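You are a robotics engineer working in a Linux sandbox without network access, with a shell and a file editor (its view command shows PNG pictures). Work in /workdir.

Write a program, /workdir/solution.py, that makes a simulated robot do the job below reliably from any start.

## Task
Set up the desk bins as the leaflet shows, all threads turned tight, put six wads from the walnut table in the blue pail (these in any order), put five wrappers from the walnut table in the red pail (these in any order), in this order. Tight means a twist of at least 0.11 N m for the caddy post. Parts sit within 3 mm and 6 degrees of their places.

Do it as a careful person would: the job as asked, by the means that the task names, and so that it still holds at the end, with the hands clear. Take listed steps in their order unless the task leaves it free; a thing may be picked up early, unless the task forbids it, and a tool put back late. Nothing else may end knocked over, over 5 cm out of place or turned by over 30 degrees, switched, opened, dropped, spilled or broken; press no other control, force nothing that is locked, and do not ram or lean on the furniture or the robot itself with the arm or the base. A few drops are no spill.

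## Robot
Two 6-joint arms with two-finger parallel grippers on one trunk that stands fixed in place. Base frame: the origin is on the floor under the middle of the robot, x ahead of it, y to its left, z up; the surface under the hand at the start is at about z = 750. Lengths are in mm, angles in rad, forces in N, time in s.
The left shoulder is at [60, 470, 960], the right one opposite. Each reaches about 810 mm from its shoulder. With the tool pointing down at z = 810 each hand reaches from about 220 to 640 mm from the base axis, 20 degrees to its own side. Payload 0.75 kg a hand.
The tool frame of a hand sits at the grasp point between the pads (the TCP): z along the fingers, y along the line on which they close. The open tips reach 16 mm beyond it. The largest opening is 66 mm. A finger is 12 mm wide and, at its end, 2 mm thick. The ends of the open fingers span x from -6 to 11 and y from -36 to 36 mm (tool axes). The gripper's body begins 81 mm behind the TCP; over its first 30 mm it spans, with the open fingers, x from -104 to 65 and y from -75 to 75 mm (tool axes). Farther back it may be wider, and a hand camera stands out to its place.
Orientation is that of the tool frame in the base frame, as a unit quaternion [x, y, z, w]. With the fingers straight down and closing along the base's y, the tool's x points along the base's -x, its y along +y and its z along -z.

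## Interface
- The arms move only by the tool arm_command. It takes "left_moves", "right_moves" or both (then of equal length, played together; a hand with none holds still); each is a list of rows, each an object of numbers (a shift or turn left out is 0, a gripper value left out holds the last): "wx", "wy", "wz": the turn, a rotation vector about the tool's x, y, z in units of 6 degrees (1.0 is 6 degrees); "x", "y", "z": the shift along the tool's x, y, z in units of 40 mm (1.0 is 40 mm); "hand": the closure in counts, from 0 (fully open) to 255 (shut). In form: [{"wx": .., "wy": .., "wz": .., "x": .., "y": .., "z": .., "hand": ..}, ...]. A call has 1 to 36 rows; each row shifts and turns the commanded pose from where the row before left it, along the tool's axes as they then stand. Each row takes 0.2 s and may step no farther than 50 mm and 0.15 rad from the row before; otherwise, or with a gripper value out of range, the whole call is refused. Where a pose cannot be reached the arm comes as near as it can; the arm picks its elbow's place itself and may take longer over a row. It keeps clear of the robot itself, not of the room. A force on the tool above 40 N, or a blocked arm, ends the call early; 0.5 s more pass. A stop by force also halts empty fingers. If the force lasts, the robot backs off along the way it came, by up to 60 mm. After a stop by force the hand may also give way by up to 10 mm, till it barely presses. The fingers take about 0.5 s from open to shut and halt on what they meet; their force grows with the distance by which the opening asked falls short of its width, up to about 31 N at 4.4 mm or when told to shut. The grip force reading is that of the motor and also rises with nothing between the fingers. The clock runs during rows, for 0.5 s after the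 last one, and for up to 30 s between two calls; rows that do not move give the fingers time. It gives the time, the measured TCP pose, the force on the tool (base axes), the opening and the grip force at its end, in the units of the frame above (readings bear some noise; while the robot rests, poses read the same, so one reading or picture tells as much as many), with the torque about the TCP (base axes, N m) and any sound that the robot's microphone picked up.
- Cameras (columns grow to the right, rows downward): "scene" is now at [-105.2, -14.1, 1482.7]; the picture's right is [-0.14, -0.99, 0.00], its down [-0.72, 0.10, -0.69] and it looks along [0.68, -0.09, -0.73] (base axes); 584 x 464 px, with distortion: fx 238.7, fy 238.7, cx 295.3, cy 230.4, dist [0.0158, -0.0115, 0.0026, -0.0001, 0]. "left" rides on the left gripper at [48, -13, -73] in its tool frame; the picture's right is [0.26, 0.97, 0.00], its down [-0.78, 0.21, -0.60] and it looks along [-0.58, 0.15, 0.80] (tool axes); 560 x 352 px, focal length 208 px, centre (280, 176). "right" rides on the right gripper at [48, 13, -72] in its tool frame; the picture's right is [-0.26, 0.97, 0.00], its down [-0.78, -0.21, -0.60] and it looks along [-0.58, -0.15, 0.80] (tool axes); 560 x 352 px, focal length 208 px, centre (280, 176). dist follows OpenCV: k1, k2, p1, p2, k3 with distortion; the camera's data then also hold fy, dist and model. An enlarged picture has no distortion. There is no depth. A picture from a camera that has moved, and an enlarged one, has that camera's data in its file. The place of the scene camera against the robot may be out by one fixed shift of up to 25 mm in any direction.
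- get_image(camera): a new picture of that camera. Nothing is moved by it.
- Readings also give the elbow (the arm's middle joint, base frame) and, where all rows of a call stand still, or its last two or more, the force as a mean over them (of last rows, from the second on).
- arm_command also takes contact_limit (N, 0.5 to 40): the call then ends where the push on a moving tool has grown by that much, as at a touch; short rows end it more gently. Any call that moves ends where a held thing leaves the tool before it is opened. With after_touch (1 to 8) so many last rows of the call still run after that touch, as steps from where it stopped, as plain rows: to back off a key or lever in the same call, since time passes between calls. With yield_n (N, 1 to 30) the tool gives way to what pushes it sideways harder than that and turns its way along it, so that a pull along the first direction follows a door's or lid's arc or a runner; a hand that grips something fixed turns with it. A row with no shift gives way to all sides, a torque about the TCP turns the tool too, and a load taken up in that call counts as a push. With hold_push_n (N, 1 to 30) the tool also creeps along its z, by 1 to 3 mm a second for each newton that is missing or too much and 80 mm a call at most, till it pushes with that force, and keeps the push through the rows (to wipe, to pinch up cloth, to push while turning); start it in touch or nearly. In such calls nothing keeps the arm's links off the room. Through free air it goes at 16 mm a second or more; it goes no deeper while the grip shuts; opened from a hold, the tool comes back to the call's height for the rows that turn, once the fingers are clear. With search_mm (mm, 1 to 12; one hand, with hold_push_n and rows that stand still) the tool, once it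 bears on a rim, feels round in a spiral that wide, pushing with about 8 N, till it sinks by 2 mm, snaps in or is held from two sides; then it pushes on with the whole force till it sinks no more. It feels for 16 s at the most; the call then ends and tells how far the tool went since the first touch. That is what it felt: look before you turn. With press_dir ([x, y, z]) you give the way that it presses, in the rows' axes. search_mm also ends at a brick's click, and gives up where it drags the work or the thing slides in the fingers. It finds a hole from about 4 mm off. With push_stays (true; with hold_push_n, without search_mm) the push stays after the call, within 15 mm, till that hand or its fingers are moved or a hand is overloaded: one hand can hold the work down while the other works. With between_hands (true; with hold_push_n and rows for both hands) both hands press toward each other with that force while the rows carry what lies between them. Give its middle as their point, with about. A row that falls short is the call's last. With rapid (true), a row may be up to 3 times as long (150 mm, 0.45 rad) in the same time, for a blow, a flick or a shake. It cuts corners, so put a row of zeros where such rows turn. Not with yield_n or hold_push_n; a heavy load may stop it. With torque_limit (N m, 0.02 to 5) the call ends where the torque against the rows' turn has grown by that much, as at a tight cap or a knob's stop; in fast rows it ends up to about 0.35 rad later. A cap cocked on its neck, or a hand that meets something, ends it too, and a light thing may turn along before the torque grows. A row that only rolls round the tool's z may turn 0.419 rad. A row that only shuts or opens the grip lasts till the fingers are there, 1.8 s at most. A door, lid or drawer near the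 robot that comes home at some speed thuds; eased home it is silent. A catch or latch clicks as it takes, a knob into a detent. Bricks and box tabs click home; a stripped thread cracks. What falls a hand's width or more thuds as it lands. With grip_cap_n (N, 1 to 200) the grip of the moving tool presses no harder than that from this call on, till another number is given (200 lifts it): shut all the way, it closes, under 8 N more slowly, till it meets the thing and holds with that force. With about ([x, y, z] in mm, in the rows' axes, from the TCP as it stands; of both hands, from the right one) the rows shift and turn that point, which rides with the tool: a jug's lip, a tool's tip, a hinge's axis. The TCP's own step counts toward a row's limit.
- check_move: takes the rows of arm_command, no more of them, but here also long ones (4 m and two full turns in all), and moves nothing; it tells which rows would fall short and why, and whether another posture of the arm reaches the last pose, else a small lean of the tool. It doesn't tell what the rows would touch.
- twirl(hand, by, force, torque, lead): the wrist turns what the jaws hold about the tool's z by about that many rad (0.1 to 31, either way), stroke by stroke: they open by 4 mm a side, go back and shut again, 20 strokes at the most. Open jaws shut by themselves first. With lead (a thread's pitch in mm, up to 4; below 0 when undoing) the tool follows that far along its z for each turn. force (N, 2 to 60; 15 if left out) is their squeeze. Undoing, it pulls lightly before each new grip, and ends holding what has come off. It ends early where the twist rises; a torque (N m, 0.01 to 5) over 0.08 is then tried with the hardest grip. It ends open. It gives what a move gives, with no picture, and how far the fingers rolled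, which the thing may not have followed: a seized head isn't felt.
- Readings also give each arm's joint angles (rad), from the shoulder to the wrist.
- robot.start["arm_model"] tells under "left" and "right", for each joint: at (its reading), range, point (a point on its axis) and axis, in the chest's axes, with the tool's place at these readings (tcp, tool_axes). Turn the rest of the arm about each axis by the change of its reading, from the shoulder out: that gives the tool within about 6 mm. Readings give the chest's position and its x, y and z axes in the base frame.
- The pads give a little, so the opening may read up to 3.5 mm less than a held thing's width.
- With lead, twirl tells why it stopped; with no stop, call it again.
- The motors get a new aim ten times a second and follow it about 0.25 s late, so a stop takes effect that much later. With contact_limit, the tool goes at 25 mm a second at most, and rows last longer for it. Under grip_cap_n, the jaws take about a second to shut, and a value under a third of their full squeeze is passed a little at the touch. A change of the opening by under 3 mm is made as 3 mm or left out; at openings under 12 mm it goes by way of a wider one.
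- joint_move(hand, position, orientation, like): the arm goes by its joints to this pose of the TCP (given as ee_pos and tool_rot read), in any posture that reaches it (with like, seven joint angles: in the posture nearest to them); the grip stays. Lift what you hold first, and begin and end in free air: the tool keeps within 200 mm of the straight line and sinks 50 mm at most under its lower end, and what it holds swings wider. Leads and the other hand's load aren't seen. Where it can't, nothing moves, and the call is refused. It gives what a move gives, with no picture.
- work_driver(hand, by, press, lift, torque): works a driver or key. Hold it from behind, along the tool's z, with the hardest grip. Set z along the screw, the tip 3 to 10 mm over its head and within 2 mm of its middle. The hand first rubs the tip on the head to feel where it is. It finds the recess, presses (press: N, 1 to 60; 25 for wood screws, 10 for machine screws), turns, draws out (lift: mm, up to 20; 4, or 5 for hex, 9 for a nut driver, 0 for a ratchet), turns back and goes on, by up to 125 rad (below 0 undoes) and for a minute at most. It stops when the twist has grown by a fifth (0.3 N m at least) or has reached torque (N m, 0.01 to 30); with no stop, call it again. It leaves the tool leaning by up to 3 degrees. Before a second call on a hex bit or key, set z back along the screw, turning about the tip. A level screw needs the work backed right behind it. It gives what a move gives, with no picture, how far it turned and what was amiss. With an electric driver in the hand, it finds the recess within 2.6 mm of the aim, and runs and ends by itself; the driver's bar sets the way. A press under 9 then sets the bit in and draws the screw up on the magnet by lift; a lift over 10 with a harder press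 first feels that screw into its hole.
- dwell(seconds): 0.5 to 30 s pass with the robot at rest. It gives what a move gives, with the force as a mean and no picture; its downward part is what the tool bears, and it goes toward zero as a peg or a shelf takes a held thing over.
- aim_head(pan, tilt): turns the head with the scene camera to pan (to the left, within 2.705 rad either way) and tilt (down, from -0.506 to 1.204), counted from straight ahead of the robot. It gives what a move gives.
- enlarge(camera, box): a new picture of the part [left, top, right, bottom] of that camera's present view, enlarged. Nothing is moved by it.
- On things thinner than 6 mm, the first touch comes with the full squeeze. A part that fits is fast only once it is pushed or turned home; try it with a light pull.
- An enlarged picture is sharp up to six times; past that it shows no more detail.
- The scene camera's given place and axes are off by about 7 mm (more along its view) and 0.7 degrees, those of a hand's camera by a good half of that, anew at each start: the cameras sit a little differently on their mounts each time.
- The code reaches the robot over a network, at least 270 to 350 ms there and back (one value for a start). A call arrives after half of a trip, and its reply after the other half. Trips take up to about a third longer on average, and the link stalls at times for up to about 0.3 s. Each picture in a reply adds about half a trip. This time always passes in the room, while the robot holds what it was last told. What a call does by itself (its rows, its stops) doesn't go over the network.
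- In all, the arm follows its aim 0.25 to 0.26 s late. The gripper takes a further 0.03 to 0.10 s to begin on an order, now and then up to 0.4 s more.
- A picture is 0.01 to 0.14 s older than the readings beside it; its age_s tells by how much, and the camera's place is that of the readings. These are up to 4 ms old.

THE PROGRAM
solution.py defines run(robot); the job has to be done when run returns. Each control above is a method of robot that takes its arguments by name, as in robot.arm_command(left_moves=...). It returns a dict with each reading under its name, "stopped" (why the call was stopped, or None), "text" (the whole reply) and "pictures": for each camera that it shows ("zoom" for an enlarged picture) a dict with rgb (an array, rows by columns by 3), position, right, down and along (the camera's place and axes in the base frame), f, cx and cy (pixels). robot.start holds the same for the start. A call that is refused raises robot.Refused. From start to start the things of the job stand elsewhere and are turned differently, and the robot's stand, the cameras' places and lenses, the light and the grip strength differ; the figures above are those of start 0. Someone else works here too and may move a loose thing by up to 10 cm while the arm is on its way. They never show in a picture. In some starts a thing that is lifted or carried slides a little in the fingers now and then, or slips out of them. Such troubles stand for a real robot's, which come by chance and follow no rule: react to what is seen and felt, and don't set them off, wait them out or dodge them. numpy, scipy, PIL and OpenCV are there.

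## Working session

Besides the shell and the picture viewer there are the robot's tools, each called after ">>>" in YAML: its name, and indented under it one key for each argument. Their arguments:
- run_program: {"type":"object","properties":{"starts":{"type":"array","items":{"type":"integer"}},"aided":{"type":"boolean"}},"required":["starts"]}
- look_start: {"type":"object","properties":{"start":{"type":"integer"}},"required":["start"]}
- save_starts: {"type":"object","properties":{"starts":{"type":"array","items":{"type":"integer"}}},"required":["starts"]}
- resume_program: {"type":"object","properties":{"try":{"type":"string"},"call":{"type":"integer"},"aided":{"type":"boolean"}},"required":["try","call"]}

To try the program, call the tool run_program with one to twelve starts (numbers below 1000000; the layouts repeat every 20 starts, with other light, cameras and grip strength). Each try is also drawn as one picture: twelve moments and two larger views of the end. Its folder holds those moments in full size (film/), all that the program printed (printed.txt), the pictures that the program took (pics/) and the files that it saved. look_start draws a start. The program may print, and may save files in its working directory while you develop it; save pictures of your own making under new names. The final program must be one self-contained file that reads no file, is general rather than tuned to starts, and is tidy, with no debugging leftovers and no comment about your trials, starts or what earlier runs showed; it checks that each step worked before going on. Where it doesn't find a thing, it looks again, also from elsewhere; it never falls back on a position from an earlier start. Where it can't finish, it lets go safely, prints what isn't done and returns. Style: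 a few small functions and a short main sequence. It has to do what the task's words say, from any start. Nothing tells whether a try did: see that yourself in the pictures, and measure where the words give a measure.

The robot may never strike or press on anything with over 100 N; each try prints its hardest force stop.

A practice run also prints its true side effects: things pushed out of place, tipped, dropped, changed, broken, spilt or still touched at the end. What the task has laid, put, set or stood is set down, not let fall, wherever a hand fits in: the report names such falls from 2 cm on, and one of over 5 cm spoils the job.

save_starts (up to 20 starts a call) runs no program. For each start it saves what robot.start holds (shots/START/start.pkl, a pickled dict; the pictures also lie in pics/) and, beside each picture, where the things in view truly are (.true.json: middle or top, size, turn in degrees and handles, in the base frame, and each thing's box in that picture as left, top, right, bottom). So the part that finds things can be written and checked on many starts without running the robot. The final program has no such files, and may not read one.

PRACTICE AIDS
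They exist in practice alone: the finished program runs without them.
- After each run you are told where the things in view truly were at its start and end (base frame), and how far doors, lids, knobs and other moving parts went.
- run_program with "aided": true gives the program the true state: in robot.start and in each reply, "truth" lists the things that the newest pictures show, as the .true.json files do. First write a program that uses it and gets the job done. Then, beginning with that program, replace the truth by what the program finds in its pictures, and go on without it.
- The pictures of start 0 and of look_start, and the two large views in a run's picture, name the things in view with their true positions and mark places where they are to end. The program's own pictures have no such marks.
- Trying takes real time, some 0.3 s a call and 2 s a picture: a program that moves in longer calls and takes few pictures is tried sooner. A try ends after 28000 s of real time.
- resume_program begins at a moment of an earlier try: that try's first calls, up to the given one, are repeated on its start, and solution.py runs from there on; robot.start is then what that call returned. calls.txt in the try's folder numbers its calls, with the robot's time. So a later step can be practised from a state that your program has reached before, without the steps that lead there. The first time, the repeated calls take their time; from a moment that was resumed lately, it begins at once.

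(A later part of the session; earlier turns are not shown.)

```bash
cd /workdir && cat src/60_routes.py src/75_caddy.py
```

```text
# ---------------------------------------------------------------- keeping clear

PLATFORM_X, PLATFORM_TOP = 210.0, 835.0


def box_points(*spans):
    points = block(*(np.linspace(a, b, 2 + int((b - a) / 25)) for a, b in spans))
    return points[((points == points.min(0)) | (points == points.max(0))).any(1)]


HAND_POINTS = np.vstack([box_points(*box) for box in HAND_BOXES])


class Room:
    """The table, the robot's platform, the leaflet and the things on the table."""

    def __init__(self, poses, leaflet):
        tubes = [(*apply(pose, [x, y, 0])[:2], middle, half, pose[2, 3] + bottom, pose[2, 3] + top)
                 for part, pose in poses.items() for x, y, middle, half, bottom, top in part.tubes]
        for a, b in zip(leaflet, np.roll(leaflet, 1, 0)):
            tubes += [(x + 12, y, 0, 15, TABLE, TABLE + 330) for x, y in np.linspace(a, b, 2 + int(np.linalg.norm(b - a) / 18))[1:]]
        self.tubes = np.array(tubes, np.float32)

    def gaps(self, points, enough=40, table=TABLE):
        """The distance of each point from the nearest thing, as far as it is below enough."""
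        x, y, z = np.moveaxis(points.astype(np.float32), -1, 0)
        platform = np.maximum(0.9 * (x - PLATFORM_X) + 0.4 * (z - TABLE), z - PLATFORM_TOP)
        gaps = np.minimum(np.minimum(z - table, platform), enough)
        least, most = points.min((0, 1), initial=1e4), points.max((0, 1), initial=-1e4)
        for middle_x, middle_y, middle, half, bottom, top in self.tubes:
            span = middle + half + enough
            if not (least[0] - span < middle_x < most[0] + span and least[1] - span < middle_y < most[1] + span):
                continue
            near = (abs(x - middle_x) < span) & (abs(y - middle_y) < span) & (z < top + enough)
            beside = abs(np.hypot(x[near] - middle_x, y[near] - middle_y) - middle) - half
            above = np.maximum(z[near] - top, bottom - z[near])
            gap = np.hypot(np.maximum(beside, 0), np.maximum(above, 0)) + np.minimum(np.maximum(beside, above), 0)
            gaps[near] = np.minimum(gaps[near], gap)
        return gaps

    def clearance(self, arm, angles, opening, load=None, enough=40):
        """For each row of joint angles, how near the hand, the forearm and the load's points come to anything."""
        frames = arm.true_frames(np.reshape(angles, (-1, 6)))
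        tip = np.vstack([finger_points(opening, 1), finger_points(opening, -1), np.empty((0, 3)) if load is None else load])
        forearm = apply(frames[2], block((0,), (0,), np.linspace(120, FOREARM, 5)))
        return np.min([self.gaps(apply(frames[-1], tip), enough, TABLE - 10).min(1),
                       self.gaps(apply(frames[-1], HAND_POINTS), enough + 4).min(1) - 4,
                       self.gaps(forearm, enough + 50).min(1) - 50], 0)


def load_points(arm):
    if arm.load is None:
        return None
    corners = arm.load.corners
    return apply(arm.load_pose, corners[::1 + len(corners) // 80])


def way_out(arm, pose, height, outreach):
    """Joint angles that lead from a pose straight up to this height, and then in to this distance from the shoulder."""
    top, outward = slide(z=max(height - pose[2, 3], 0)) @ pose, (pose - arm.shoulder)[:2, 3]
    inner = slide(*outward * min(outreach / np.linalg.norm(outward) - 1, 0)) @ top
    return np.vstack([arm.line(pose, top), arm.line(top, inner)])


def route(room, arm, goal, margin):
    """The lowest way up, over and down to the goal's joint angles that keeps clear, else the clearest."""
    start, end = arm.pose, arm.true_frames(goal)[-1]
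    if np.linalg.norm((start - end)[:3, 3]) < 25 and abs(goal - arm.angles).max() < 0.25:
        return [goal]
    at_ends = room.clearance(arm, [arm.angles, goal], arm.opening, load_points(arm), margin)
    options = []
    for height, outreach in itertools.product(min(start[2, 3], end[2, 3]) + np.arange(0, 360, 20), (np.inf, 560)):
        up, down = way_out(arm, start, height, outreach), way_out(arm, end, height, outreach)[::-1]
        over = np.linspace(up[-1], down[0], 2 + int(abs(down[0] - up[-1]).max() / 0.05))
        path = np.vstack([up, over, down])
        needed = np.repeat([0.7 * at_ends[0] - 1, margin - 1, 0.7 * at_ends[1] - 1], [len(up), len(over), len(down)])
        gaps = room.clearance(arm, path, arm.opening, load_points(arm), margin)
        if leeway(path).min() > -0.15 and abs(path[:, 5]).max() < HIGHEST[5]:
            if (gaps >= needed).all():
                return path
            options.append(((gaps - np.minimum(needed, 8)).min(), path))
    spare, path = max(options, key=lambda option: option[0], default=(-99, None))
    if spare < -4:
        raise Trouble(f'the {arm.side} arm has no clear way')
    return path


def travel(bench, arm, goal, margin=22):
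    """Takes the hand, and what it holds, to these joint angles."""
    if abs(goal - arm.angles).max() > 0.02:
        stopped = arm.follow(route(bench.room(), arm, goal, margin), 30 if arm.load else 42)
        if stopped:
            raise Trouble(f'the {arm.side} arm was stopped: {stopped}')


def park(bench, but=None):
    """Takes the empty hands out of the scene camera's sight."""
    for arm in bench.arms:
        if arm is not but and not arm.load and abs(arm.home - arm.angles).max() > 0.05:
            travel(bench, arm, arm.home)
            arm.rest_at(arm.home)


def look_round(bench):
    park(bench)
    bench.survey()


# ---------------------------------------------------------------- calibrating the arms

def views_onto(bench, arm, place, most_slant, ranges, margin):
    """Joint angles, drawn at random, that show this place to the hand's camera."""
    bearing, slant, roll, away = bench.chance.uniform(
        (-np.pi, 0, -np.pi, ranges[0]), (np.pi, most_slant, np.pi, ranges[1]), (2500, 4)).T
    tools = (place @ spin(Z, bearing) @ spin(Y, slant) @ slide(z=away) @ DOWN @ spin(Z, roll)
             @ spin(Y, 20 * DEG) @ slide(*-arm.mount[:3, 3]))
    angles = arm.angles_for(tools)
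    good = (leeway(angles) > 0.1) & (abs(angles[:, 3]) < 1.3) & (tools[:, 2, 2] < -0.5) & (tools[:, 1, 3] * arm.sign > -200)
    angles = angles[good][:300]
    return angles[bench.room().clearance(arm, angles, 66, enough=margin + 1) > margin]


def viewpoints(bench, arm, count, margin):
    """Joint angles that show the caddy to the hand's camera, as unlike each other and the earlier ones as may be."""
    angles = views_onto(bench, arm, bench.poses[CADDY], 58 * DEG, (190, 380), margin)
    chosen = [sighting[0] for sighting in arm.sightings] or [arm.home]
    for _ in range(min(count, len(angles))):
        unlike = np.linalg.norm((angles[:, None] - chosen) * [1.5, 1.5, 1.5, 1.2, 1.2, 0.5], axis=2).min(1)
        chosen.append(angles[unlike.argmax()])
    return sorted(chosen[max(len(arm.sightings), 1):], key=lambda angles: angles[5])


def sight_caddy(bench, arm):
    """Finds the caddy in the hand's camera, and refits the arm's errors so that it lies where the scene camera saw it."""
    caddy, rough = bench.poses[CADDY], len(arm.sightings) < 3
    view = arm.look(apply(caddy, block((-150, 150), (-74, 74), (0, 30)) * (1.35 if rough else 1.05)))
    guess = search(view, CADDY, [caddy @ spin(Z, turn * DEG) for turn in (-6, 0, 6)], 70)[1] if rough else caddy
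    pose, share = fit([(view, CADDY)], guess, FREE, (14, 8, 4, 2, 1.2, 1.2) if rough else (6, 4, 2, 1.2, 1.2))
    if share > 0.6 and distance(pose, caddy) < (25 if arm.sightings else 50):
        arm.sightings.append((arm.angles, inverse(view.pose) @ pose, caddy))
        arm.calibrate()


def calibrate(bench, arm, sightings, margin):
    """Shows the caddy to the hand's camera till the arm has so many sightings of it."""
    for _ in range(5):
        if len(arm.sightings) >= sightings:
            return
        caddy, before = bench.poses[CADDY], (list(arm.sightings), arm.error)
        for angles in viewpoints(bench, arm, sightings + 1 - len(arm.sightings), margin):
            travel(bench, arm, angles, margin - 10)
            sight_caddy(bench, arm)
        look_round(bench)
        if distance(bench.poses[CADDY], caddy) > 3:  # someone has moved it meanwhile
            arm.sightings, arm.error = before
    raise Trouble(f"the {arm.side} hand's camera does not find the caddy")


def get_ready(bench):
    for arm in bench.arms:
        start = arm.pose
        arm.follow(np.vstack([arm.line(start, slide(z=max(1040 - start[2, 3], 0)) @ start), arm.home]))
        arm.rest_at(arm.home)
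    bench.aim_head()
    seen = bench.find_caddy(bench.overview(), FREE)
    bench.place_caddy(seen)
    bench.wide.pose = bench.poses[CADDY] @ inverse(seen) @ bench.wide.pose
    bench.survey()
    for arm in bench.arms:
        arm.find_fingers()


def calibrate_arms(bench, sightings, margin):
    for arm in bench.arms:
        calibrate(bench, arm, sightings, margin)


# ---------------------------------------------------------------- bringing the caddy within reach of both arms

WORK_X, WORK_YAW, TURNING_X = 338.0, -90 * DEG, 400.0
BY_BOTH_WELLS = Grips(from_above(slide(0, WELL_Y, 28) @ spin(Z, np.pi / 2), LEANS[2:-2]), 66, (50, 60))
BY_ONE_WALL = Grips(resting(from_above(slide([[-WELL_X], [WELL_X]], WELL_Y) @ all_round(54.5, 0)), 0, PLATE + 5), 26, (2.5, 10))
BY_ONE_WALL.costs += np.linalg.norm(BY_ONE_WALL.poses[:, :2, 3], axis=1) / 40
FOOTPRINT = box_points((-150, 150), (-74, 74), (10, 25))


def workplace(bench):
    """The caddy's place: as far to the right of the middle as the right hand needs to stand upright over the post."""
    places = on_table(WORK_X, np.arange(0, -61, -5), WORK_YAW)
    elbow = bench.right.angles_for(places @ SEATS[POST] @ GRIPS['post'].upright().poses[0] @ slide(z=-HEADROOM))[:, 2]
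    return places[np.argmax(np.minimum(elbow, 0.62))]


def turn_to_go(pose):
    return wrap(WORK_YAW - yaw_of(pose))


def caddy_lane(pose, goal):
    """The outline of the ground that the caddy will cross, and that the hands need beside it."""
    areas = [apply(pose, FOOTPRINT * [1.1, 1, 1]), apply(goal, FOOTPRINT * [1.25, 1.2, 1])]
    if abs(turn_to_go(pose)) > 35 * DEG:
        areas.append(circle(180, 0, TURNING_X))
    return cv2.convexHull(np.vstack(areas)[:, :2].astype(np.float32))[:, 0]


def clear_lane(bench):
    """Moves the small things out of the caddy's way, each to the side of the arm that will need it."""
    lane = caddy_lane(bench.poses[CADDY], workplace(bench))
    behind = bench.poses[CADDY][0, 3] + 40
    for _ in range(20):
        in_way = [part for part, pose in bench.poses.items() if part is not CADDY and part is not RACK and not part.sunk
                  and depth_in(lane, pose[None, :2, 3])[0] > -min(part.radius, 30) and pose[0, 3] < behind]
        if not in_way:
            return
        if not any(move_aside(bench, part, lane, wanted) for wanted in (True, False) for part in in_way):
            raise Trouble(f"the {in_way[0].name} is in the caddy's way")


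def move_aside(bench, part, lane, to_its_side):
    arm = bench.arm_for(part)
    spots = free_spots(bench, part, np.array([330, 330 * arm.sign]) if to_its_side else bench.poses[part][:2, 3], lane)
    return shift_to(bench, part, spots[in_easy_reach(arm, spots)] if to_its_side else spots, lambda place: True)


def next_stages(pose, goal):
    """Where the caddy might go next and by which grips, the best first."""
    x, y, yaw, turn = pose[0, 3], pose[1, 3], yaw_of(pose), turn_to_go(pose)
    if abs(turn) < 35 * DEG:
        yield goal, BY_BOTH_WELLS
        if x < TURNING_X + 40:
            yield goal, BY_ONE_WALL
    else:
        for grips, share in itertools.product((BY_BOTH_WELLS, BY_ONE_WALL), (1, 0.5)):
            if x < TURNING_X + 40:
                yield on_table(TURNING_X, 0, yaw + share * np.clip(turn, -100 * DEG, 100 * DEG)), grips
        yield on_table(TURNING_X, 0, yaw), BY_BOTH_WELLS
    for grips, step, share in itertools.product((BY_BOTH_WELLS, BY_ONE_WALL), (130, 70), (1, 0.4)):
        if x > TURNING_X + 20:
            yield on_table(max(x - step, TURNING_X), y * share, yaw), grips
    yield on_table(x + 15, y + np.sign(y) * 40, yaw), BY_ONE_WALL


def drag_once(bench):
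    others = bench.room({CADDY: None})
    for goal, grips in next_stages(bench.poses[CADDY], workplace(bench)):
        gaps = others.gaps(apply(between(bench.poses[CADDY], goal), FOOTPRINT), table=0).min(1)
        if gaps.min() > min(gaps[0] - 2, 8) and lead_to(bench, CADDY, grips, goal):
            return bench.place_caddy(bench.poses[CADDY])
    raise Trouble('there is no way to draw the caddy nearer')


def fetch_caddy(bench, slack):
    for _ in range(8):
        look_round(bench)
        if (abs(change_between(bench.poses[CADDY], workplace(bench))) < slack * np.array([9, 12, 1, 1, 1, 5 * DEG])).all():
            return
        clear_lane(bench)
        drag_once(bench)
    raise Trouble('the caddy does not come to its place')
```

```bash
cd /workdir && cat src/70_handling.py
```

```text
# ---------------------------------------------------------------- taking and setting down

STAND_OFF, HEADROOM = 65.0, 40.0  # room for the hand to draw back where it takes a thing, and where it puts it
IN_HAND = np.array([4, 4, 4, 0.006, 0.006, 0.006])
SWIVELS = np.array([0, -12, 12, -25, 25]) * DEG
LEANS = np.arange(-60, 61, 10) * DEG
ALL_ROUND = np.arange(0, 360, 15) * DEG


@dataclass(eq=False)
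class Grips:
    """Poses of the tool in a part's frame, the opening to come with, the widths that mean a hold, and each pose's cost."""
    poses: np.ndarray
    opening: float
    widths: tuple
    costs: np.ndarray = 0.0
    sweep: bool = False
    margin: float = 3.0

    def __post_init__(self):
        self.costs = self.costs + 1.5 * np.arccos(np.clip(-self.poses[:, 2, 2], -1, 1)) ** 2

    def upright(self):
        return Grips(self.poses[self.poses[:, 2, 2] < -0.99], self.opening, self.widths)


def from_above(places, leans=LEANS):
    """Tool poses at these places that close along their y, either way round, and lean about it."""
    return (np.reshape(places, (-1, 1, 1, 4, 4)) @ DOWN @ spin(Z, np.array([[0], [np.pi]])) @ spin(Y, leans)).reshape(-1, 4, 4)


def all_round(radius, z, slope=0.0):
    return spin(Z, ALL_ROUND) @ slide(0, radius, z) @ spin(X, -slope)


def resting(poses, opening, height):
    """The tool poses, raised till the lower fingertip is at this height."""
    tips = apply(poses, block((-3.5, 8), (-opening / 2 - 2, opening / 2 + 2), (16,)))
    return slide(z=height - tips[..., 2].min(1)) @ poses


def litter_grips(turns):
    turn, offset = block(turns, (-5, 0, 5)).T
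    poses = resting(from_above(slide(offset) @ spin(Z, turn)), 66, 2.5)
    return Grips(poses, 66, (12, 58), np.repeat(0.8 * turn ** 2 + abs(offset) / 30, 2 * len(LEANS)), sweep=True)


def sign_grips(side):
    """By an upper corner, with the hand leaning far out to that side and its camera low."""
    poses = slide(25 * side, 0, 41) @ spin(Z, np.pi * (side > 0)) @ DOWN @ spin(Y, np.array([-52, -56, -60]) * DEG)
    return Grips(poses, 13, (1.5, 7), np.array([1, 0, 0]), margin=0)


ON_A_FLAT = spin(Z, 7.5 * DEG)  # a pail's wall has 24 flats, and it turns till one of them lies on the pads
GRIPS = {'pail': Grips(from_above(ON_A_FLAT @ all_round(56.2, 113, 4.4 * DEG), LEANS[1:-1]), 30, (0.3, 9)),
         'ring': Grips(resting(from_above(all_round(57.6, 0)), 0, 2), 34, (5, 16)),
         'knob': Grips(from_above(all_round(0, 24)[:12], LEANS[1:-1]), 62, (33, 43)),
         'post': Grips(from_above(all_round(0, 92)[:12], LEANS[2:-2]), 46, (17, 25)),
         'sign': sign_grips(1),
         'wad': litter_grips(np.arange(-90, 76, 15) * DEG),
         'wrapper': litter_grips(np.arange(-30, 31, 10) * DEG)}


def grips_of(part):
    return BY_ONE_WALL if part is CADDY else GRIPS[part.name.split()[-1]]


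def merits(bench, arm, part, place, grips, wanted, room=HEADROOM):
    """How well each wanted grip serves with the part at this place; minus infinity where it does not."""
    merit = np.full(len(grips.poses), -np.inf)
    rows = np.flatnonzero(wanted)
    angles = arm.angles_for(place @ grips.poses[rows, None] @ slide(z=[0, -25, -room]))
    free = leeway(angles).min(1) * (np.ptp(angles, axis=1).max(1) < 1)
    rows, angles, free = rows[free > 0.02], angles[free > 0.02], free[free > 0.02]
    gaps = bench.room({part: place}).clearance(arm, angles, grips.opening, enough=12).reshape(-1, 3).min(1)
    merit[rows] = np.where(gaps > grips.margin, gaps / 12 + 2 * np.minimum(free, 0.3), -np.inf)
    return merit


def choose(bench, part, grips, arms, places=None, start=None):
    """The best arm, grip and place for taking the part from where it is, or from start, to one of the places; or None."""
    options = []
    for arm in arms:
        merit = merits(bench, arm, part, bench.poses[part] if start is None else start, grips, np.ones(len(grips.poses)), STAND_OFF)
        merit += bench.vary(0.15, len(merit)) - grips.costs
        best = np.isfinite(merit) & (merit >= np.sort(merit)[-min(len(merit), 400 // len([0] if places is None else places) + 20)])
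        for place in [None] if places is None else places:
            total = merit if place is None else merit + merits(bench, arm, part, place, grips, best)
            options.append((total.max(), arm, grips.poses[total.argmax()], place))
    merit, *choice = max(options, key=lambda option: option[0])
    return choice if np.isfinite(merit) else None


def choose_along(bench, part, grips, track):
    """The best arm and grip for leading the part along a track of poses; or None."""
    options = []
    for arm in bench.arms:
        jumps = abs(np.diff(arm.angles_for(track[:, None] @ grips.poses), axis=0)).max((0, 2))
        merit = np.where(jumps < 0.6, bench.vary(0.15, len(jumps)) - grips.costs, -np.inf)
        for place in track:
            merit += 2 * merits(bench, arm, part, place, grips, np.isfinite(merit), STAND_OFF) / len(track)
        options.append((merit.max(), arm, grips.poses[merit.argmax()]))
    merit, *choice = max(options, key=lambda option: option[0])
    return choice if np.isfinite(merit) else None


def examine(bench, arm, part):
    """Measures a part with the hand's camera; tells whether it was where it had been thought to be."""
    guess = bench.poses[part]
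    if part.name in ('wad', 'wrapper'):
        view = arm.look(apply(guess, circle(70, 10)))
        found = TableMap(view, guess[0, 3] + np.array([-75, 75]), guess[1, 3] + np.array([-75, 75]), bench.kit()).litter()
        pose = min((pose for name, pose in found if name == part.name), key=lambda pose: distance(pose, guess), default=None)
        if pose is None:
            bench.decoys.append(guess)
        else:
            pose = on_table(*pose[:2, 3], yaw_of(guess) + (part.name == 'wrapper') * wrap(2 * (yaw_of(pose) - yaw_of(guess))) / 2)
    else:
        view, shape = arm.look(apply(guess, part.corners * [1.2, 1.2, 1])), bench.shape(part)
        if part in SIGNS:  # the hand's camera sees it edge on, and tells only how far ahead it is
            pose = match(bench.look(apply(guess, circle(60, 20))), shape, guess)
            pose = pose if pose is None else fit([(view, shape)], pose, AHEAD, (6, 3, 1.5))[0]
        else:
            pose = match(view, in_any_colour(shape) if bench.failures % 4 == 3 and part is not CADDY else shape, guess)
    if pose is None:
        if part is not CADDY:
            del bench.poses[part]
        raise Trouble(f'the {part.name} is no longer where it was')
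    bench.poses[part] = pose
    return distance(pose, guess) < 15 and abs(wrap(yaw_of(pose) - yaw_of(guess))) < 20 * DEG


def sweep_up(arm):
    """Shuts the fingers gently with their tips on the table, to catch a thing that is widest at its foot."""
    step = arm.angles_for(slide(z=-2) @ arm.pose) - arm.angles
    for _ in range(10):
        if arm.force[Z] < 5.5:
            arm.send([arm.aim + step])
    arm.grip(0, grip_cap_n=12)
    arm.relax()


def close_in(bench, arm, part, grips, grip):
    """Brings the open fingers round the part and shuts them; gives False if it has moved and must be thought over."""
    park(bench, but=arm)
    arm.grip(66)
    travel(bench, arm, arm.angles_for(bench.poses[part] @ grip @ slide(z=-STAND_OFF)))
    if not examine(bench, arm, part):
        return False
    tool = bench.poses[part] @ grip
    arm.grip(grips.opening)
    arm.go(tool @ slide(z=-28))
    arm.settle(tool @ slide(z=-28), 3.5 if grips.sweep else 1.5)
    arm.go(tool, 8, contact_limit=10)
    if np.linalg.norm(change_between(arm.pose, tool)[:3]) > (13 if grips.sweep else 7):
        arm.go(tool @ slide(z=-STAND_OFF))
        raise Trouble(f'the fingers met something on their way to the {part.name}')
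    if grips.sweep:
        sweep_up(arm)
    arm.load, arm.load_pose = part, inverse(arm.pose) @ bench.poses.pop(part)
    arm.grip(0, grip_cap_n=20 if grips.sweep else 200)
    if not grips.widths[0] < arm.opening < grips.widths[1]:
        release(bench, arm, grips.opening)
        raise Trouble(f'the fingers missed the {part.name}')
    return True


def take(bench, arm, part, grips, grip):
    if not close_in(bench, arm, part, grips, grip):
        return False
    start = arm.pose
    stopped = arm.go(slide(z=15) @ start, 6)
    if stopped or arm.opening < grips.widths[0]:
        if stopped:
            arm.go(start, 6, contact_limit=8)
        release(bench, arm, grips.opening)
        raise Trouble(f'the {part.name} did not come up')
    if part.sunk:
        arm.go(slide(z=part.sunk + 15) @ start, 10)
    return True


def between(start, end, count=12):
    return np.array([nudged(start, share * change_between(start, end)) for share in np.linspace(0, 1, count)])


def lead_to(bench, part, grips, goal):
    """Slides the part to the goal without lifting it; gives False if no grip serves all the way."""
    choice = choose_along(bench, part, grips, between(bench.poses[part], goal))
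    if choice and close_in(bench, choice[0], part, grips, choice[1]):
        arm = choice[0]
        arm.follow(arm.angles_for(between(arm.pose @ arm.load_pose, goal) @ inverse(arm.load_pose)), 12)
        release(bench, arm, grips.opening)
        bench.poses[part] = goal
    return bool(choice)


def release(bench, arm, opening):
    """Lets go of the load where it is and backs out."""
    arm.relax()
    bench.poses[arm.load], arm.load = arm.pose @ arm.load_pose, None
    arm.back_out(opening)


def strain(arm, pose):
    """How unlikely it is that the load has come to this pose: it swivels between the pads more readily than it slides or tips."""
    moved = change_between(np.eye(4), inverse(arm.pose) @ pose @ inverse(arm.load_pose))
    return 0.05 + np.linalg.norm(moved[:3]) / 120 + 0.7 * np.hypot(moved[3], moved[5]) + 0.15 * abs(moved[4])


def locate_load(bench, arm, sunk=0.0):
    """Measures how the part lies in the hand, with the hand's camera and the scene camera together."""
    part, guess = replace(arm.load, sunk=sunk), arm.pose @ arm.load_pose
    corners = apply(guess, part.corners * 1.2)
    if arm.load in (KNOB, POST):  # their gloss takes on other colours
        part = in_any_colour(part)
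    sights = [(arm.look(corners), part)]
    if arm.load is not KNOB:  # which the hand hides from the scene camera
        sights.append((bench.look(corners), part))
    pose, share = fit(sights, guess, IN_HAND, (4, 3, 2, 1.2))
    for swivel in SWIVELS if share < (0.5 if arm.load is POST else 0.8) else ():
        other, better = fit(sights, arm.pose @ spin(Y, swivel) @ arm.load_pose, FREE, (12, 8, 4, 2, 1.2))
        if better - strain(arm, other) > share:
            pose, share = other, better - strain(arm, other)
    if share < 0.35:
        raise Trouble(f'the {part.name} is not seen in the hand')
    arm.load_pose = inverse(arm.pose) @ pose


def holding(arm, place, above=0.0):
    """The tool's pose that has the load so far above a place."""
    return slide(z=above) @ place @ inverse(arm.load_pose)


def set_down(bench, arm, place):
    opening = grips_of(arm.load).opening
    travel(bench, arm, arm.angles_for(holding(arm, place, 22)))
    if arm.load in LOOSE:
        locate_load(bench, arm)
        arm.go(holding(arm, place, 12))
    arm.go(holding(arm, place, -1.5 if arm.load in LOOSE else 7), 8, contact_limit=8)
    release(bench, arm, opening)


def free_spots(bench, part, near, keep_out=None):
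    """Bare places on the table for the part, the nearest to a point first."""
    spots = bench.map.bare_spots(min(part.radius + 12, 70))
    points = np.insert(spots, 2, TABLE + 10, axis=1)[:, None]
    spots = spots[bench.room({part: None}).gaps(points, 120, 0)[:, 0] > part.radius + 22]
    spots = spots[(spots[:, 0] > PLATFORM_X + part.radius + 25) & (spots[:, 0] < 700)]
    if keep_out is not None:
        spots = spots[depth_in(keep_out, spots) < -part.radius]
    return spots[np.argsort(np.linalg.norm(spots - near, axis=1))]


def shift_to(bench, part, spots, suits):
    """Moves the part to the first of the spots where it can be put so that it suits; gives False if there is none."""
    start, grips, refused = bench.poses[part], grips_of(part), []
    arms = [arm for arm in bench.arms if choose(bench, part, grips, [arm])]
    for spot in spots if arms else ():
        if len(refused) < 25 and all(np.linalg.norm(spot - other) > 35 for other in refused):
            places = [place for place in on_table(*spot, yaw_of(start) + ALL_ROUND[::3]) if suits(place)]
            choice = choose(bench, part, grips, arms, places) if places else None
            if choice:
                arm, grip, place = choice
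                if take(bench, arm, part, grips, grip):
                    set_down(bench, arm, place)
                return True
            refused.append(spot)
    return False


def in_easy_reach(arm, spots, farthest=540):
    away = np.linalg.norm(spots - arm.shoulder[:2, 3], axis=1)
    return (away > 270) & (away < farthest)


def pick_for(bench, part, grips, arm, places=None):
    """Takes the part with a grip that serves for one of the places, setting it down on the way if need be."""
    for _ in range(5):
        if arm.load is part:
            return
        if part not in bench.poses:
            raise Trouble(f'the {part.name} is not to be seen')
        choice = choose(bench, part, grips, [arm], places)
        if choice:
            take(bench, arm, part, grips, choice[1])
            continue
        for farthest in () if part.sunk else (540, 600, 660, 700):
            spots = free_spots(bench, part, bench.poses[part][:2, 3])
            if shift_to(bench, part, spots[in_easy_reach(arm, spots, farthest)], lambda place: choose(bench, part, grips, [arm], places, place)):
                break
        else:
            raise Trouble(f'there is no way to take the {part.name}')
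    raise Trouble(f'the {part.name} could not be taken')


def best_place(bench, arm, places):
    """The place that is best to reach with the load as it is held."""
    grip = Grips(inverse(arm.load_pose)[None], grips_of(arm.load).opening, ())
    return max(places, key=lambda place: max(merits(bench, arm, arm.load, place, grip, [True])[0], -9)
               - 0.2 * abs(arm.angles_for(holding(arm, place)) - arm.angles).max())


def put_aside(bench, arm):
    """Sets the load down on a free spot."""
    travel(bench, arm, arm.home)
    bench.survey()
    spots = free_spots(bench, arm.load, arm.pose[:2, 3])
    spots = spots[in_easy_reach(arm, spots, 620)]
    places = [place for spot in spots[::1 + len(spots) // 8] for place in on_table(*spot, ALL_ROUND[::3])]
    if not places:
        raise Trouble(f'there is no room for the {arm.load.name}')
    set_down(bench, arm, best_place(bench, arm, places))


def hand_over(bench, giver, taker, grips, meeting, place):
    """The taker takes the giver's load in the air, with a grip that serves for the place."""
    part = giver.load
    travel(bench, giver, giver.angles_for(holding(giver, meeting)))
    locate_load(bench, giver)
    giver.settle(holding(giver, meeting), 1.5)
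    bench.poses[part] = giver.pose @ giver.load_pose
    choice = choose(bench, part, grips, [taker], place[None])
    if not (choice and close_in(bench, taker, part, grips, choice[1])):
        raise Trouble(f'the {part.name} cannot be handed over')
    release(bench, giver, grips.opening)
    del bench.poses[part]
```

```bash
cd /workdir && cat src/80_steps.py src/85_litter.py
```

```text
# ---------------------------------------------------------------- the leaflet's steps

SEARCH = np.array([(0, 0), (-1.3, 0), (1.3, 0), (0, -1.5), (0, 1.5), (0, 0)])
STROKE, TIP = 2.85, 8 * DEG
PAIL_IN_WELL = replace(GRIPS['pail'].upright(), widths=(0.3, 16))
TIGHT, AMPLY_TIGHT = 0.16, 0.24  # N m; both leave room for the error of the reading


def seat(bench, part):
    return bench.poses[CADDY] @ SEATS[part]


def any_way_round(place):
    return place @ spin(Z, ALL_ROUND[::2])


def height_above(arm, place):
    """How far the highest point of the load's foot is above its place."""
    off = change_between(place, arm.pose @ arm.load_pose)
    return off[Z] + arm.load.radius * np.hypot(*off[3:5])


def see_past_load(bench, arm, part):
    """A part's pose as both cameras show it past the loaded hand."""
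    guess, shape = bench.poses[part], bench.shape(part)
    views = arm.look(apply(guess, shape.corners)), bench.look(apply(guess, shape.corners))
    for view in views:
        view.hidden |= cv2.dilate(view.silhouette(arm.load, arm.pose @ arm.load_pose), disc(7))
    pose, share = fit([(view, shape) for view in views], guess, ON_TABLE)
    if share < 0.45:
        raise Trouble(f'the {part.name} is no longer where it was')
    return pose


def check_caddy(bench, arm):
    """Looks where the caddy is; gives how it has moved."""
    before = bench.poses[CADDY]
    bench.place_caddy(see_past_load(bench, arm, CADDY))
    return bench.poses[CADDY] @ inverse(before)


def clear_of_knob(bench, place):
    return slide(*0.15 * (place - seat(bench, POST))[:2, 3]) @ place


def lift_off(bench, arm, place, above):
    arm.go(holding(arm, place, above), 6)
    arm.go(holding(arm, clear_of_knob(bench, place), above + 10), 6)


def measure_up(bench, arm, place, above):
    """Brings the load over its place on the caddy and measures both; gives that place as it is now seen."""
    park(bench)
    travel(bench, arm, arm.angles_for(holding(arm, clear_of_knob(bench, place), above)))
    locate_load(bench, arm)
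    place = check_caddy(bench, arm) @ place
    for pail, ring in RING_OF.items():
        if arm.load is ring:  # a pail has play in its well
            place = slide(*(see_past_load(bench, arm, pail) - place)[:2, 3]) @ place
    return place


def push_down(arm, place, above, force):
    """Lowers the load to so far above its place and then bears on it."""
    arm.go(holding(arm, place, above), 4)
    arm.follow([arm.angles_for(holding(arm, place, above))], 5, push=force)


def is_down(bench, arm, place, height):
    """Tells whether the load is over its place and less than so far above it; all but the post may have swivelled in the fingers."""
    if arm.load is not POST:
        locate_load(bench, arm, hidden_foot(arm.load))
    return height_above(arm, place) < height and distance(arm.pose @ arm.load_pose, place) < 6


def put_in(bench, arm, place, mouth):
    """Brings the load past the mouth of its seat, which is so far above its place; it tries round about if it bears on the rim.

    Gives the place where it has gone in.
    """
    for shift in SEARCH:
        place = measure_up(bench, arm, place, mouth + 16)
        aim = slide(*shift + bench.vary(0.5, 2)) @ place
        arm.go(holding(arm, aim, mouth + 6))
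        arm.settle(holding(arm, aim, mouth + 6))
        push_down(arm, aim, mouth - 5.5, 2)
        if is_down(bench, arm, aim, mouth - 1.5):
            return aim
        lift_off(bench, arm, aim, mouth + 6)
    raise Trouble(f'the {arm.load.name} does not go into its place')


def hook_in(bench, arm, place, mouth):
    """Puts the load in with its near end first, as a tipped edge finds a slot; then draws it to the slot's end and levels it."""
    to_hand = unit(inverse(arm.load_pose)[:3, 3] * [1, 1, 0])
    tipped = nudged(slide(z=arm.load.radius * TIP), np.r_[0, 0, 0, TIP * np.cross([0, 0, 1], to_hand)])
    entry, drawn = slide(*-3.9 * to_hand) @ tipped, slide(*2.5 * to_hand)
    place = put_in(bench, arm, place @ entry, mouth) @ inverse(entry)
    arm.go(holding(arm, place @ drawn @ tipped, mouth - 6), 3)
    arm.go(holding(arm, place @ drawn, mouth - 6), 3)
    return place


def snap_home(arm, tool):
    """Bears down from this pose ever harder; tells whether a snap was heard."""
    for force in (12, 18, 24, 30, 35):
        if arm.snapped or arm.follow([arm.angles_for(tool)], 5, push=force):
            break
    arm.relax()
    return arm.snapped


def let_go(bench, arm):
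    bench.mounted.add(arm.load)
    release(bench, arm, grips_of(arm.load).opening)


def mount(bench, part, put):
    """Puts a part in its seat, and looks whether it has stayed there."""
    if part not in bench.mounted:
        put(bench, part)
    look_round(bench)
    place = seat(bench, part)
    pose, share = fit([(bench.look(apply(place, part.corners)), bench.shape(part))], place, ON_TABLE)
    if share < 0.35 or distance(pose, place) > 7:
        bench.mounted.remove(part)
        raise Trouble(f'the {part.name} has not stayed in its seat')


def stand_in(bench, arm, places, mouth, enter=put_in):
    """Puts the load in its seat and lets go once it is seen to be down."""
    place = enter(bench, arm, best_place(bench, arm, places), mouth)
    push_down(arm, place, 1, 0)
    if not is_down(bench, arm, place, 9):
        lift_off(bench, arm, place, mouth + 8)
        raise Trouble(f'the {arm.load.name} does not go all the way down')
    let_go(bench, arm)


def shift_grip(arm):
    arm.relax()
    arm.grip(36)
    arm.roll(-STROKE, 0.4)
    if arm.grip(0) < GRIPS['post'].widths[0]:
        arm.load = None
        arm.back_out(66)
        raise Trouble('the fingers have lost the post')


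def tighten(arm, friction):
    """Turns on in small steps while it bears down, so that the caddy stays; gives the highest twist that has lasted."""
    arm.go(slide(z=-1) @ arm.pose, 4, push=8)
    twists, lasting = [0, 0, 0], 0
    while len(twists) < 23 and lasting < AMPLY_TIGHT:
        arm.roll(arm.aim[5] + 0.04, 0.04)
        twists.append(arm.twist - friction)
        lasting = max(lasting, np.mean(twists[-4:]))
    arm.relax()
    return lasting


def screw_tight(arm):
    """Turns the load clockwise, stroke by stroke, till the twist is well above that of the wrist's own friction."""
    friction = []
    for _ in range(20):
        arm.go(slide(z=-1) @ arm.pose, 4, push=4)  # lest the thread lift the caddy and take it along
        if not arm.roll(STROKE, 0.3, torque_limit=0.06):
            friction.append(arm.twist)
        else:
            if arm.angles[5] > STROKE - 1.3:
                shift_grip(arm)
            if tighten(arm, max(np.median(friction or 0.08), 0)) > TIGHT:
                return
        if arm.angles[5] > STROKE - 0.5:
            shift_grip(arm)
    raise Trouble('the post does not come tight')


def arm_to_mount(bench, part):
    """The arm that holds the part, or is nearer to its seat, or to the part itself where that hardly differs."""
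    return min(bench.arms, key=lambda arm: -1 if arm.load is part else distance(arm.shoulder, seat(bench, part))
               + 0.15 * distance(arm.shoulder, bench.poses.get(part, seat(bench, part))))


def screw_post(bench):
    arm, grips = bench.right, GRIPS['post'].upright()
    if POST not in bench.mounted:
        pick_for(bench, POST, grips, arm, any_way_round(seat(bench, POST)))
        places = seat(bench, POST) @ spin(Z, np.arange(0, 360, 5) * DEG)
        place = put_in(bench, arm, places[abs(arm.angles_for(holding(arm, places))[:, 5] + STROKE - 0.2).argmin()], 19)
        push_down(arm, place, 6, 3)
        bench.mounted.add(POST)
    elif arm.load is not POST:
        choice = choose(bench, POST, grips, [arm])
        if not (choice and close_in(bench, arm, POST, grips, choice[1])):
            raise Trouble('the post cannot be taken again')
    screw_tight(arm)
    let_go(bench, arm)


def snap_knob(bench, knob):
    arm, places = arm_to_mount(bench, knob), any_way_round(seat(bench, knob))
    pick_for(bench, knob, GRIPS['knob'], arm, places)
    arm.snapped = False
    place = put_in(bench, arm, best_place(bench, arm, places), 12)
    if not snap_home(arm, holding(arm, place)):
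        lift_off(bench, arm, place, 15)
        raise Trouble('the knob does not snap home')
    let_go(bench, arm)


def sight_owl(bench, pail):
    """Measures a pail's pose with its yaw; an owl that does not show is taken to be on the far side."""
    view = bench.look(apply(bench.poses[pail], pail.corners))
    pose, share = fit([(view, bench.shape(pail))], bench.poses[pail], ON_TABLE)
    if share < 0.5:
        raise Trouble(f'the {pail.name} is no longer where it was')
    owl = find_owl(view, pose)
    bench.poses[pail] = pose @ spin(Z, np.pi / 2 - yaw_of(pose)) if owl is None else owl
    return owl is not None


def stand_pail(bench, pail):
    arm, grips, places = arm_to_mount(bench, pail), GRIPS['pail'], any_way_round(seat(bench, pail))
    if pail in bench.poses and sight_owl(bench, pail) and choose(bench, pail, grips, [arm], places[:1]):
        places = places[:1]
    pick_for(bench, pail, grips, arm, places)
    stand_in(bench, arm, places, WELL_TOP - PLATE)


def face_front(bench, pail, slack):
    """Turns the pail in its well till its owl looks to the front."""
    for _ in range(8):
        park(bench)
        seen = sight_owl(bench, pail)
        turn = wrap(yaw_of(seat(bench, pail)) - yaw_of(bench.poses[pail])) if seen else 90 * DEG
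        if abs(turn) < slack:
            return
        slack = 2.5 * DEG
        for share in (1, 0.5):
            if lead_to(bench, pail, PAIL_IN_WELL, bench.poses[pail] @ spin(Z, share * turn)):
                break
    raise Trouble(f"the {pail.name}'s owl does not come to the front")


def owls_to_front(bench, slack):
    for pail in (BLUE_PAIL, RED_PAIL):
        face_front(bench, pail, slack)


def lay_ring(bench, ring):
    arm, places = arm_to_mount(bench, ring), any_way_round(seat(bench, ring))
    pick_for(bench, ring, GRIPS['ring'], arm, places)
    stand_in(bench, arm, places, 12)


def press_ring(bench, ring):
    """The open fingers go into the ring as a cone, so that they push it straight down."""
    arm = arm_to_mount(bench, ring)
    tools = seat(bench, ring) @ from_above(all_round(0, -3)[:12], np.zeros(1))
    angles = arm.angles_for(tools)
    gaps = bench.room(dict.fromkeys((ring, BLUE_PAIL, RED_PAIL))).clearance(arm, angles, 66, enough=15)
    tool = tools[np.argmax(gaps / 15 + np.minimum(leeway(angles), 0.3) - 0.05 * abs(angles[:, 5] - arm.angles[5]))]
    arm.grip(66)
    travel(bench, arm, arm.angles_for(tool @ slide(z=-45)))
    examine(bench, arm, ring)
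    tool = bench.poses[ring] @ inverse(seat(bench, ring)) @ tool
    arm.snapped = False
    arm.go(tool, 6)
    snapped = snap_home(arm, tool)
    arm.grip(45)
    arm.go(tool @ slide(z=-50))
    if not snapped:
        raise Trouble(f'the {ring.name} does not snap home')


def slot_sign(bench, sign):
    """The right hand takes it from the rack; the left one puts the blue sign in, as only it has room there."""
    arm, place = bench.left if sign is BLUE_SIGN else bench.right, seat(bench, sign)
    meeting = seat(bench, POST) @ slide(0, -70, 205)
    if arm.load is not sign:
        pick_for(bench, sign, GRIPS['sign'], bench.right, (meeting if arm is bench.left else place)[None])
    if arm.load is not sign:
        hand_over(bench, bench.right, arm, sign_grips(-1), meeting, place)
    stand_in(bench, arm, [place], SLOT_TOP - PLATE, hook_in)


# ---------------------------------------------------------------- the litter

DEPTHS = np.arange(-45, 46, 5)
LOOKOUTS = on_table(*np.transpose([(520, 0), (340, 290), (340, -290), (600, 280), (600, -280), (360, 540), (360, -540), (620, 540), (620, -540)]))


def way_into(bench, arm, pail, opening):
    """The tool's pose in the middle of the pail's mouth, and how deep it can go from there with this opening."""
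    mouth = seat(bench, pail) @ slide(z=124)
    lean, roll = block(np.arange(0, 41, 8) * DEG, ALL_ROUND).T
    tools = slide(*mouth[:3, 3]) @ spin(Z, arm.bearing(mouth)) @ DOWN @ spin(Y, -lean) @ spin(Z, roll)
    angles = arm.angles_for(tools[:, None] @ slide(z=DEPTHS))
    gaps = bench.room().clearance(arm, angles, opening, load_points(arm), 8).reshape(len(tools), -1)
    steps = ((leeway(angles) > 0.05) & (gaps > 6)).cumprod(1).sum(1)
    best = np.argmax(steps - 0.5 * abs(angles[:, 0, 5] - arm.angles[5]))
    if DEPTHS[steps[best] - 1] < -15 or not steps[best]:
        raise Trouble(f'the {arm.side} hand does not reach into the {pail.name}')
    return tools[best], DEPTHS[steps[best] - 1]


def put_in_pail(bench, arm, pail):
    """Lowers the load into the pail as far as the fingers have room, and lets go."""
    opening = min(arm.opening + 10, 66)
    mouth, depth = way_into(bench, arm, pail, opening)
    park(bench)
    travel(bench, arm, arm.angles_for(mouth @ slide(z=DEPTHS[0])))
    mouth = check_caddy(bench, arm) @ mouth
    arm.go(mouth @ slide(z=depth), 10)
    if arm.opening < grips_of(arm.load).widths[0]:
        raise Trouble(f'a {arm.load.name} has slipped out')
    arm.grip(opening)
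    arm.load = None
    arm.go(mouth @ slide(z=-35))
    arm.grip(66)


def look_down_on(bench, place):
    """Seeks litter round a place with the nearer hand's camera."""
    arm = min(bench.arms, key=lambda arm: distance(arm.shoulder, place))
    angles = views_onto(bench, arm, place, 35 * DEG, (300, 380), 40)
    if len(angles):
        park(bench, but=arm)
        travel(bench, arm, angles[distance(arm.true_frames(angles)[-1] @ arm.mount, place).argmin()])
        view, span = arm.look(apply(place, circle(170, 0))), np.array([-190, 190])
        bench.note_litter(TableMap(view, place[0, 3] + span, place[1, 3] + span, bench.kit(), whole_table=True))


def easiest_piece(bench, name, arms):
    """The nearest piece of this kind that the first of the arms can take, or else the second; with the arm and the grip."""
    for arm in arms:
        for piece in sorted(bench.litter(name), key=lambda piece: distance(bench.poses[piece], arm.shoulder)):
            choice = choose(bench, piece, GRIPS[name], [arm])
            if choice:
                return piece, *choice[:2]
    return None


def take_litter(bench, name, arms):
    """Takes a piece of this kind; where none is known, it looks again, and then with the hands' cameras."""
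    if not bench.litter(name):
        look_round(bench)
    for lookout in (*LOOKOUTS, None):
        choice = easiest_piece(bench, name, arms)
        if choice:
            piece, arm, grip = choice
            return take(bench, arm, piece, GRIPS[name], grip)
        if lookout is not None:
            look_down_on(bench, lookout)
    raise Trouble(f'no further {name} is to be had')


def bin_piece(bench, name, pail):
    arms = bench.arms if pail is BLUE_PAIL else bench.arms[::-1]
    for _ in range(4):
        for arm in arms:
            if arm.load:
                return put_in_pail(bench, arm, pail)
        take_litter(bench, name, arms)
    raise Trouble(f'the {name} could not be taken')


def bin_strays(bench, name, pail):
    """Looks the table over for pieces of this kind that have not stayed in the pail."""
    for _ in range(4):
        if not (bench.left.load or bench.right.load):
            look_round(bench)
            if not easiest_piece(bench, name, bench.arms):
                return
        bin_piece(bench, name, pail)
    raise Trouble(f'a {name} is still on the table')
```

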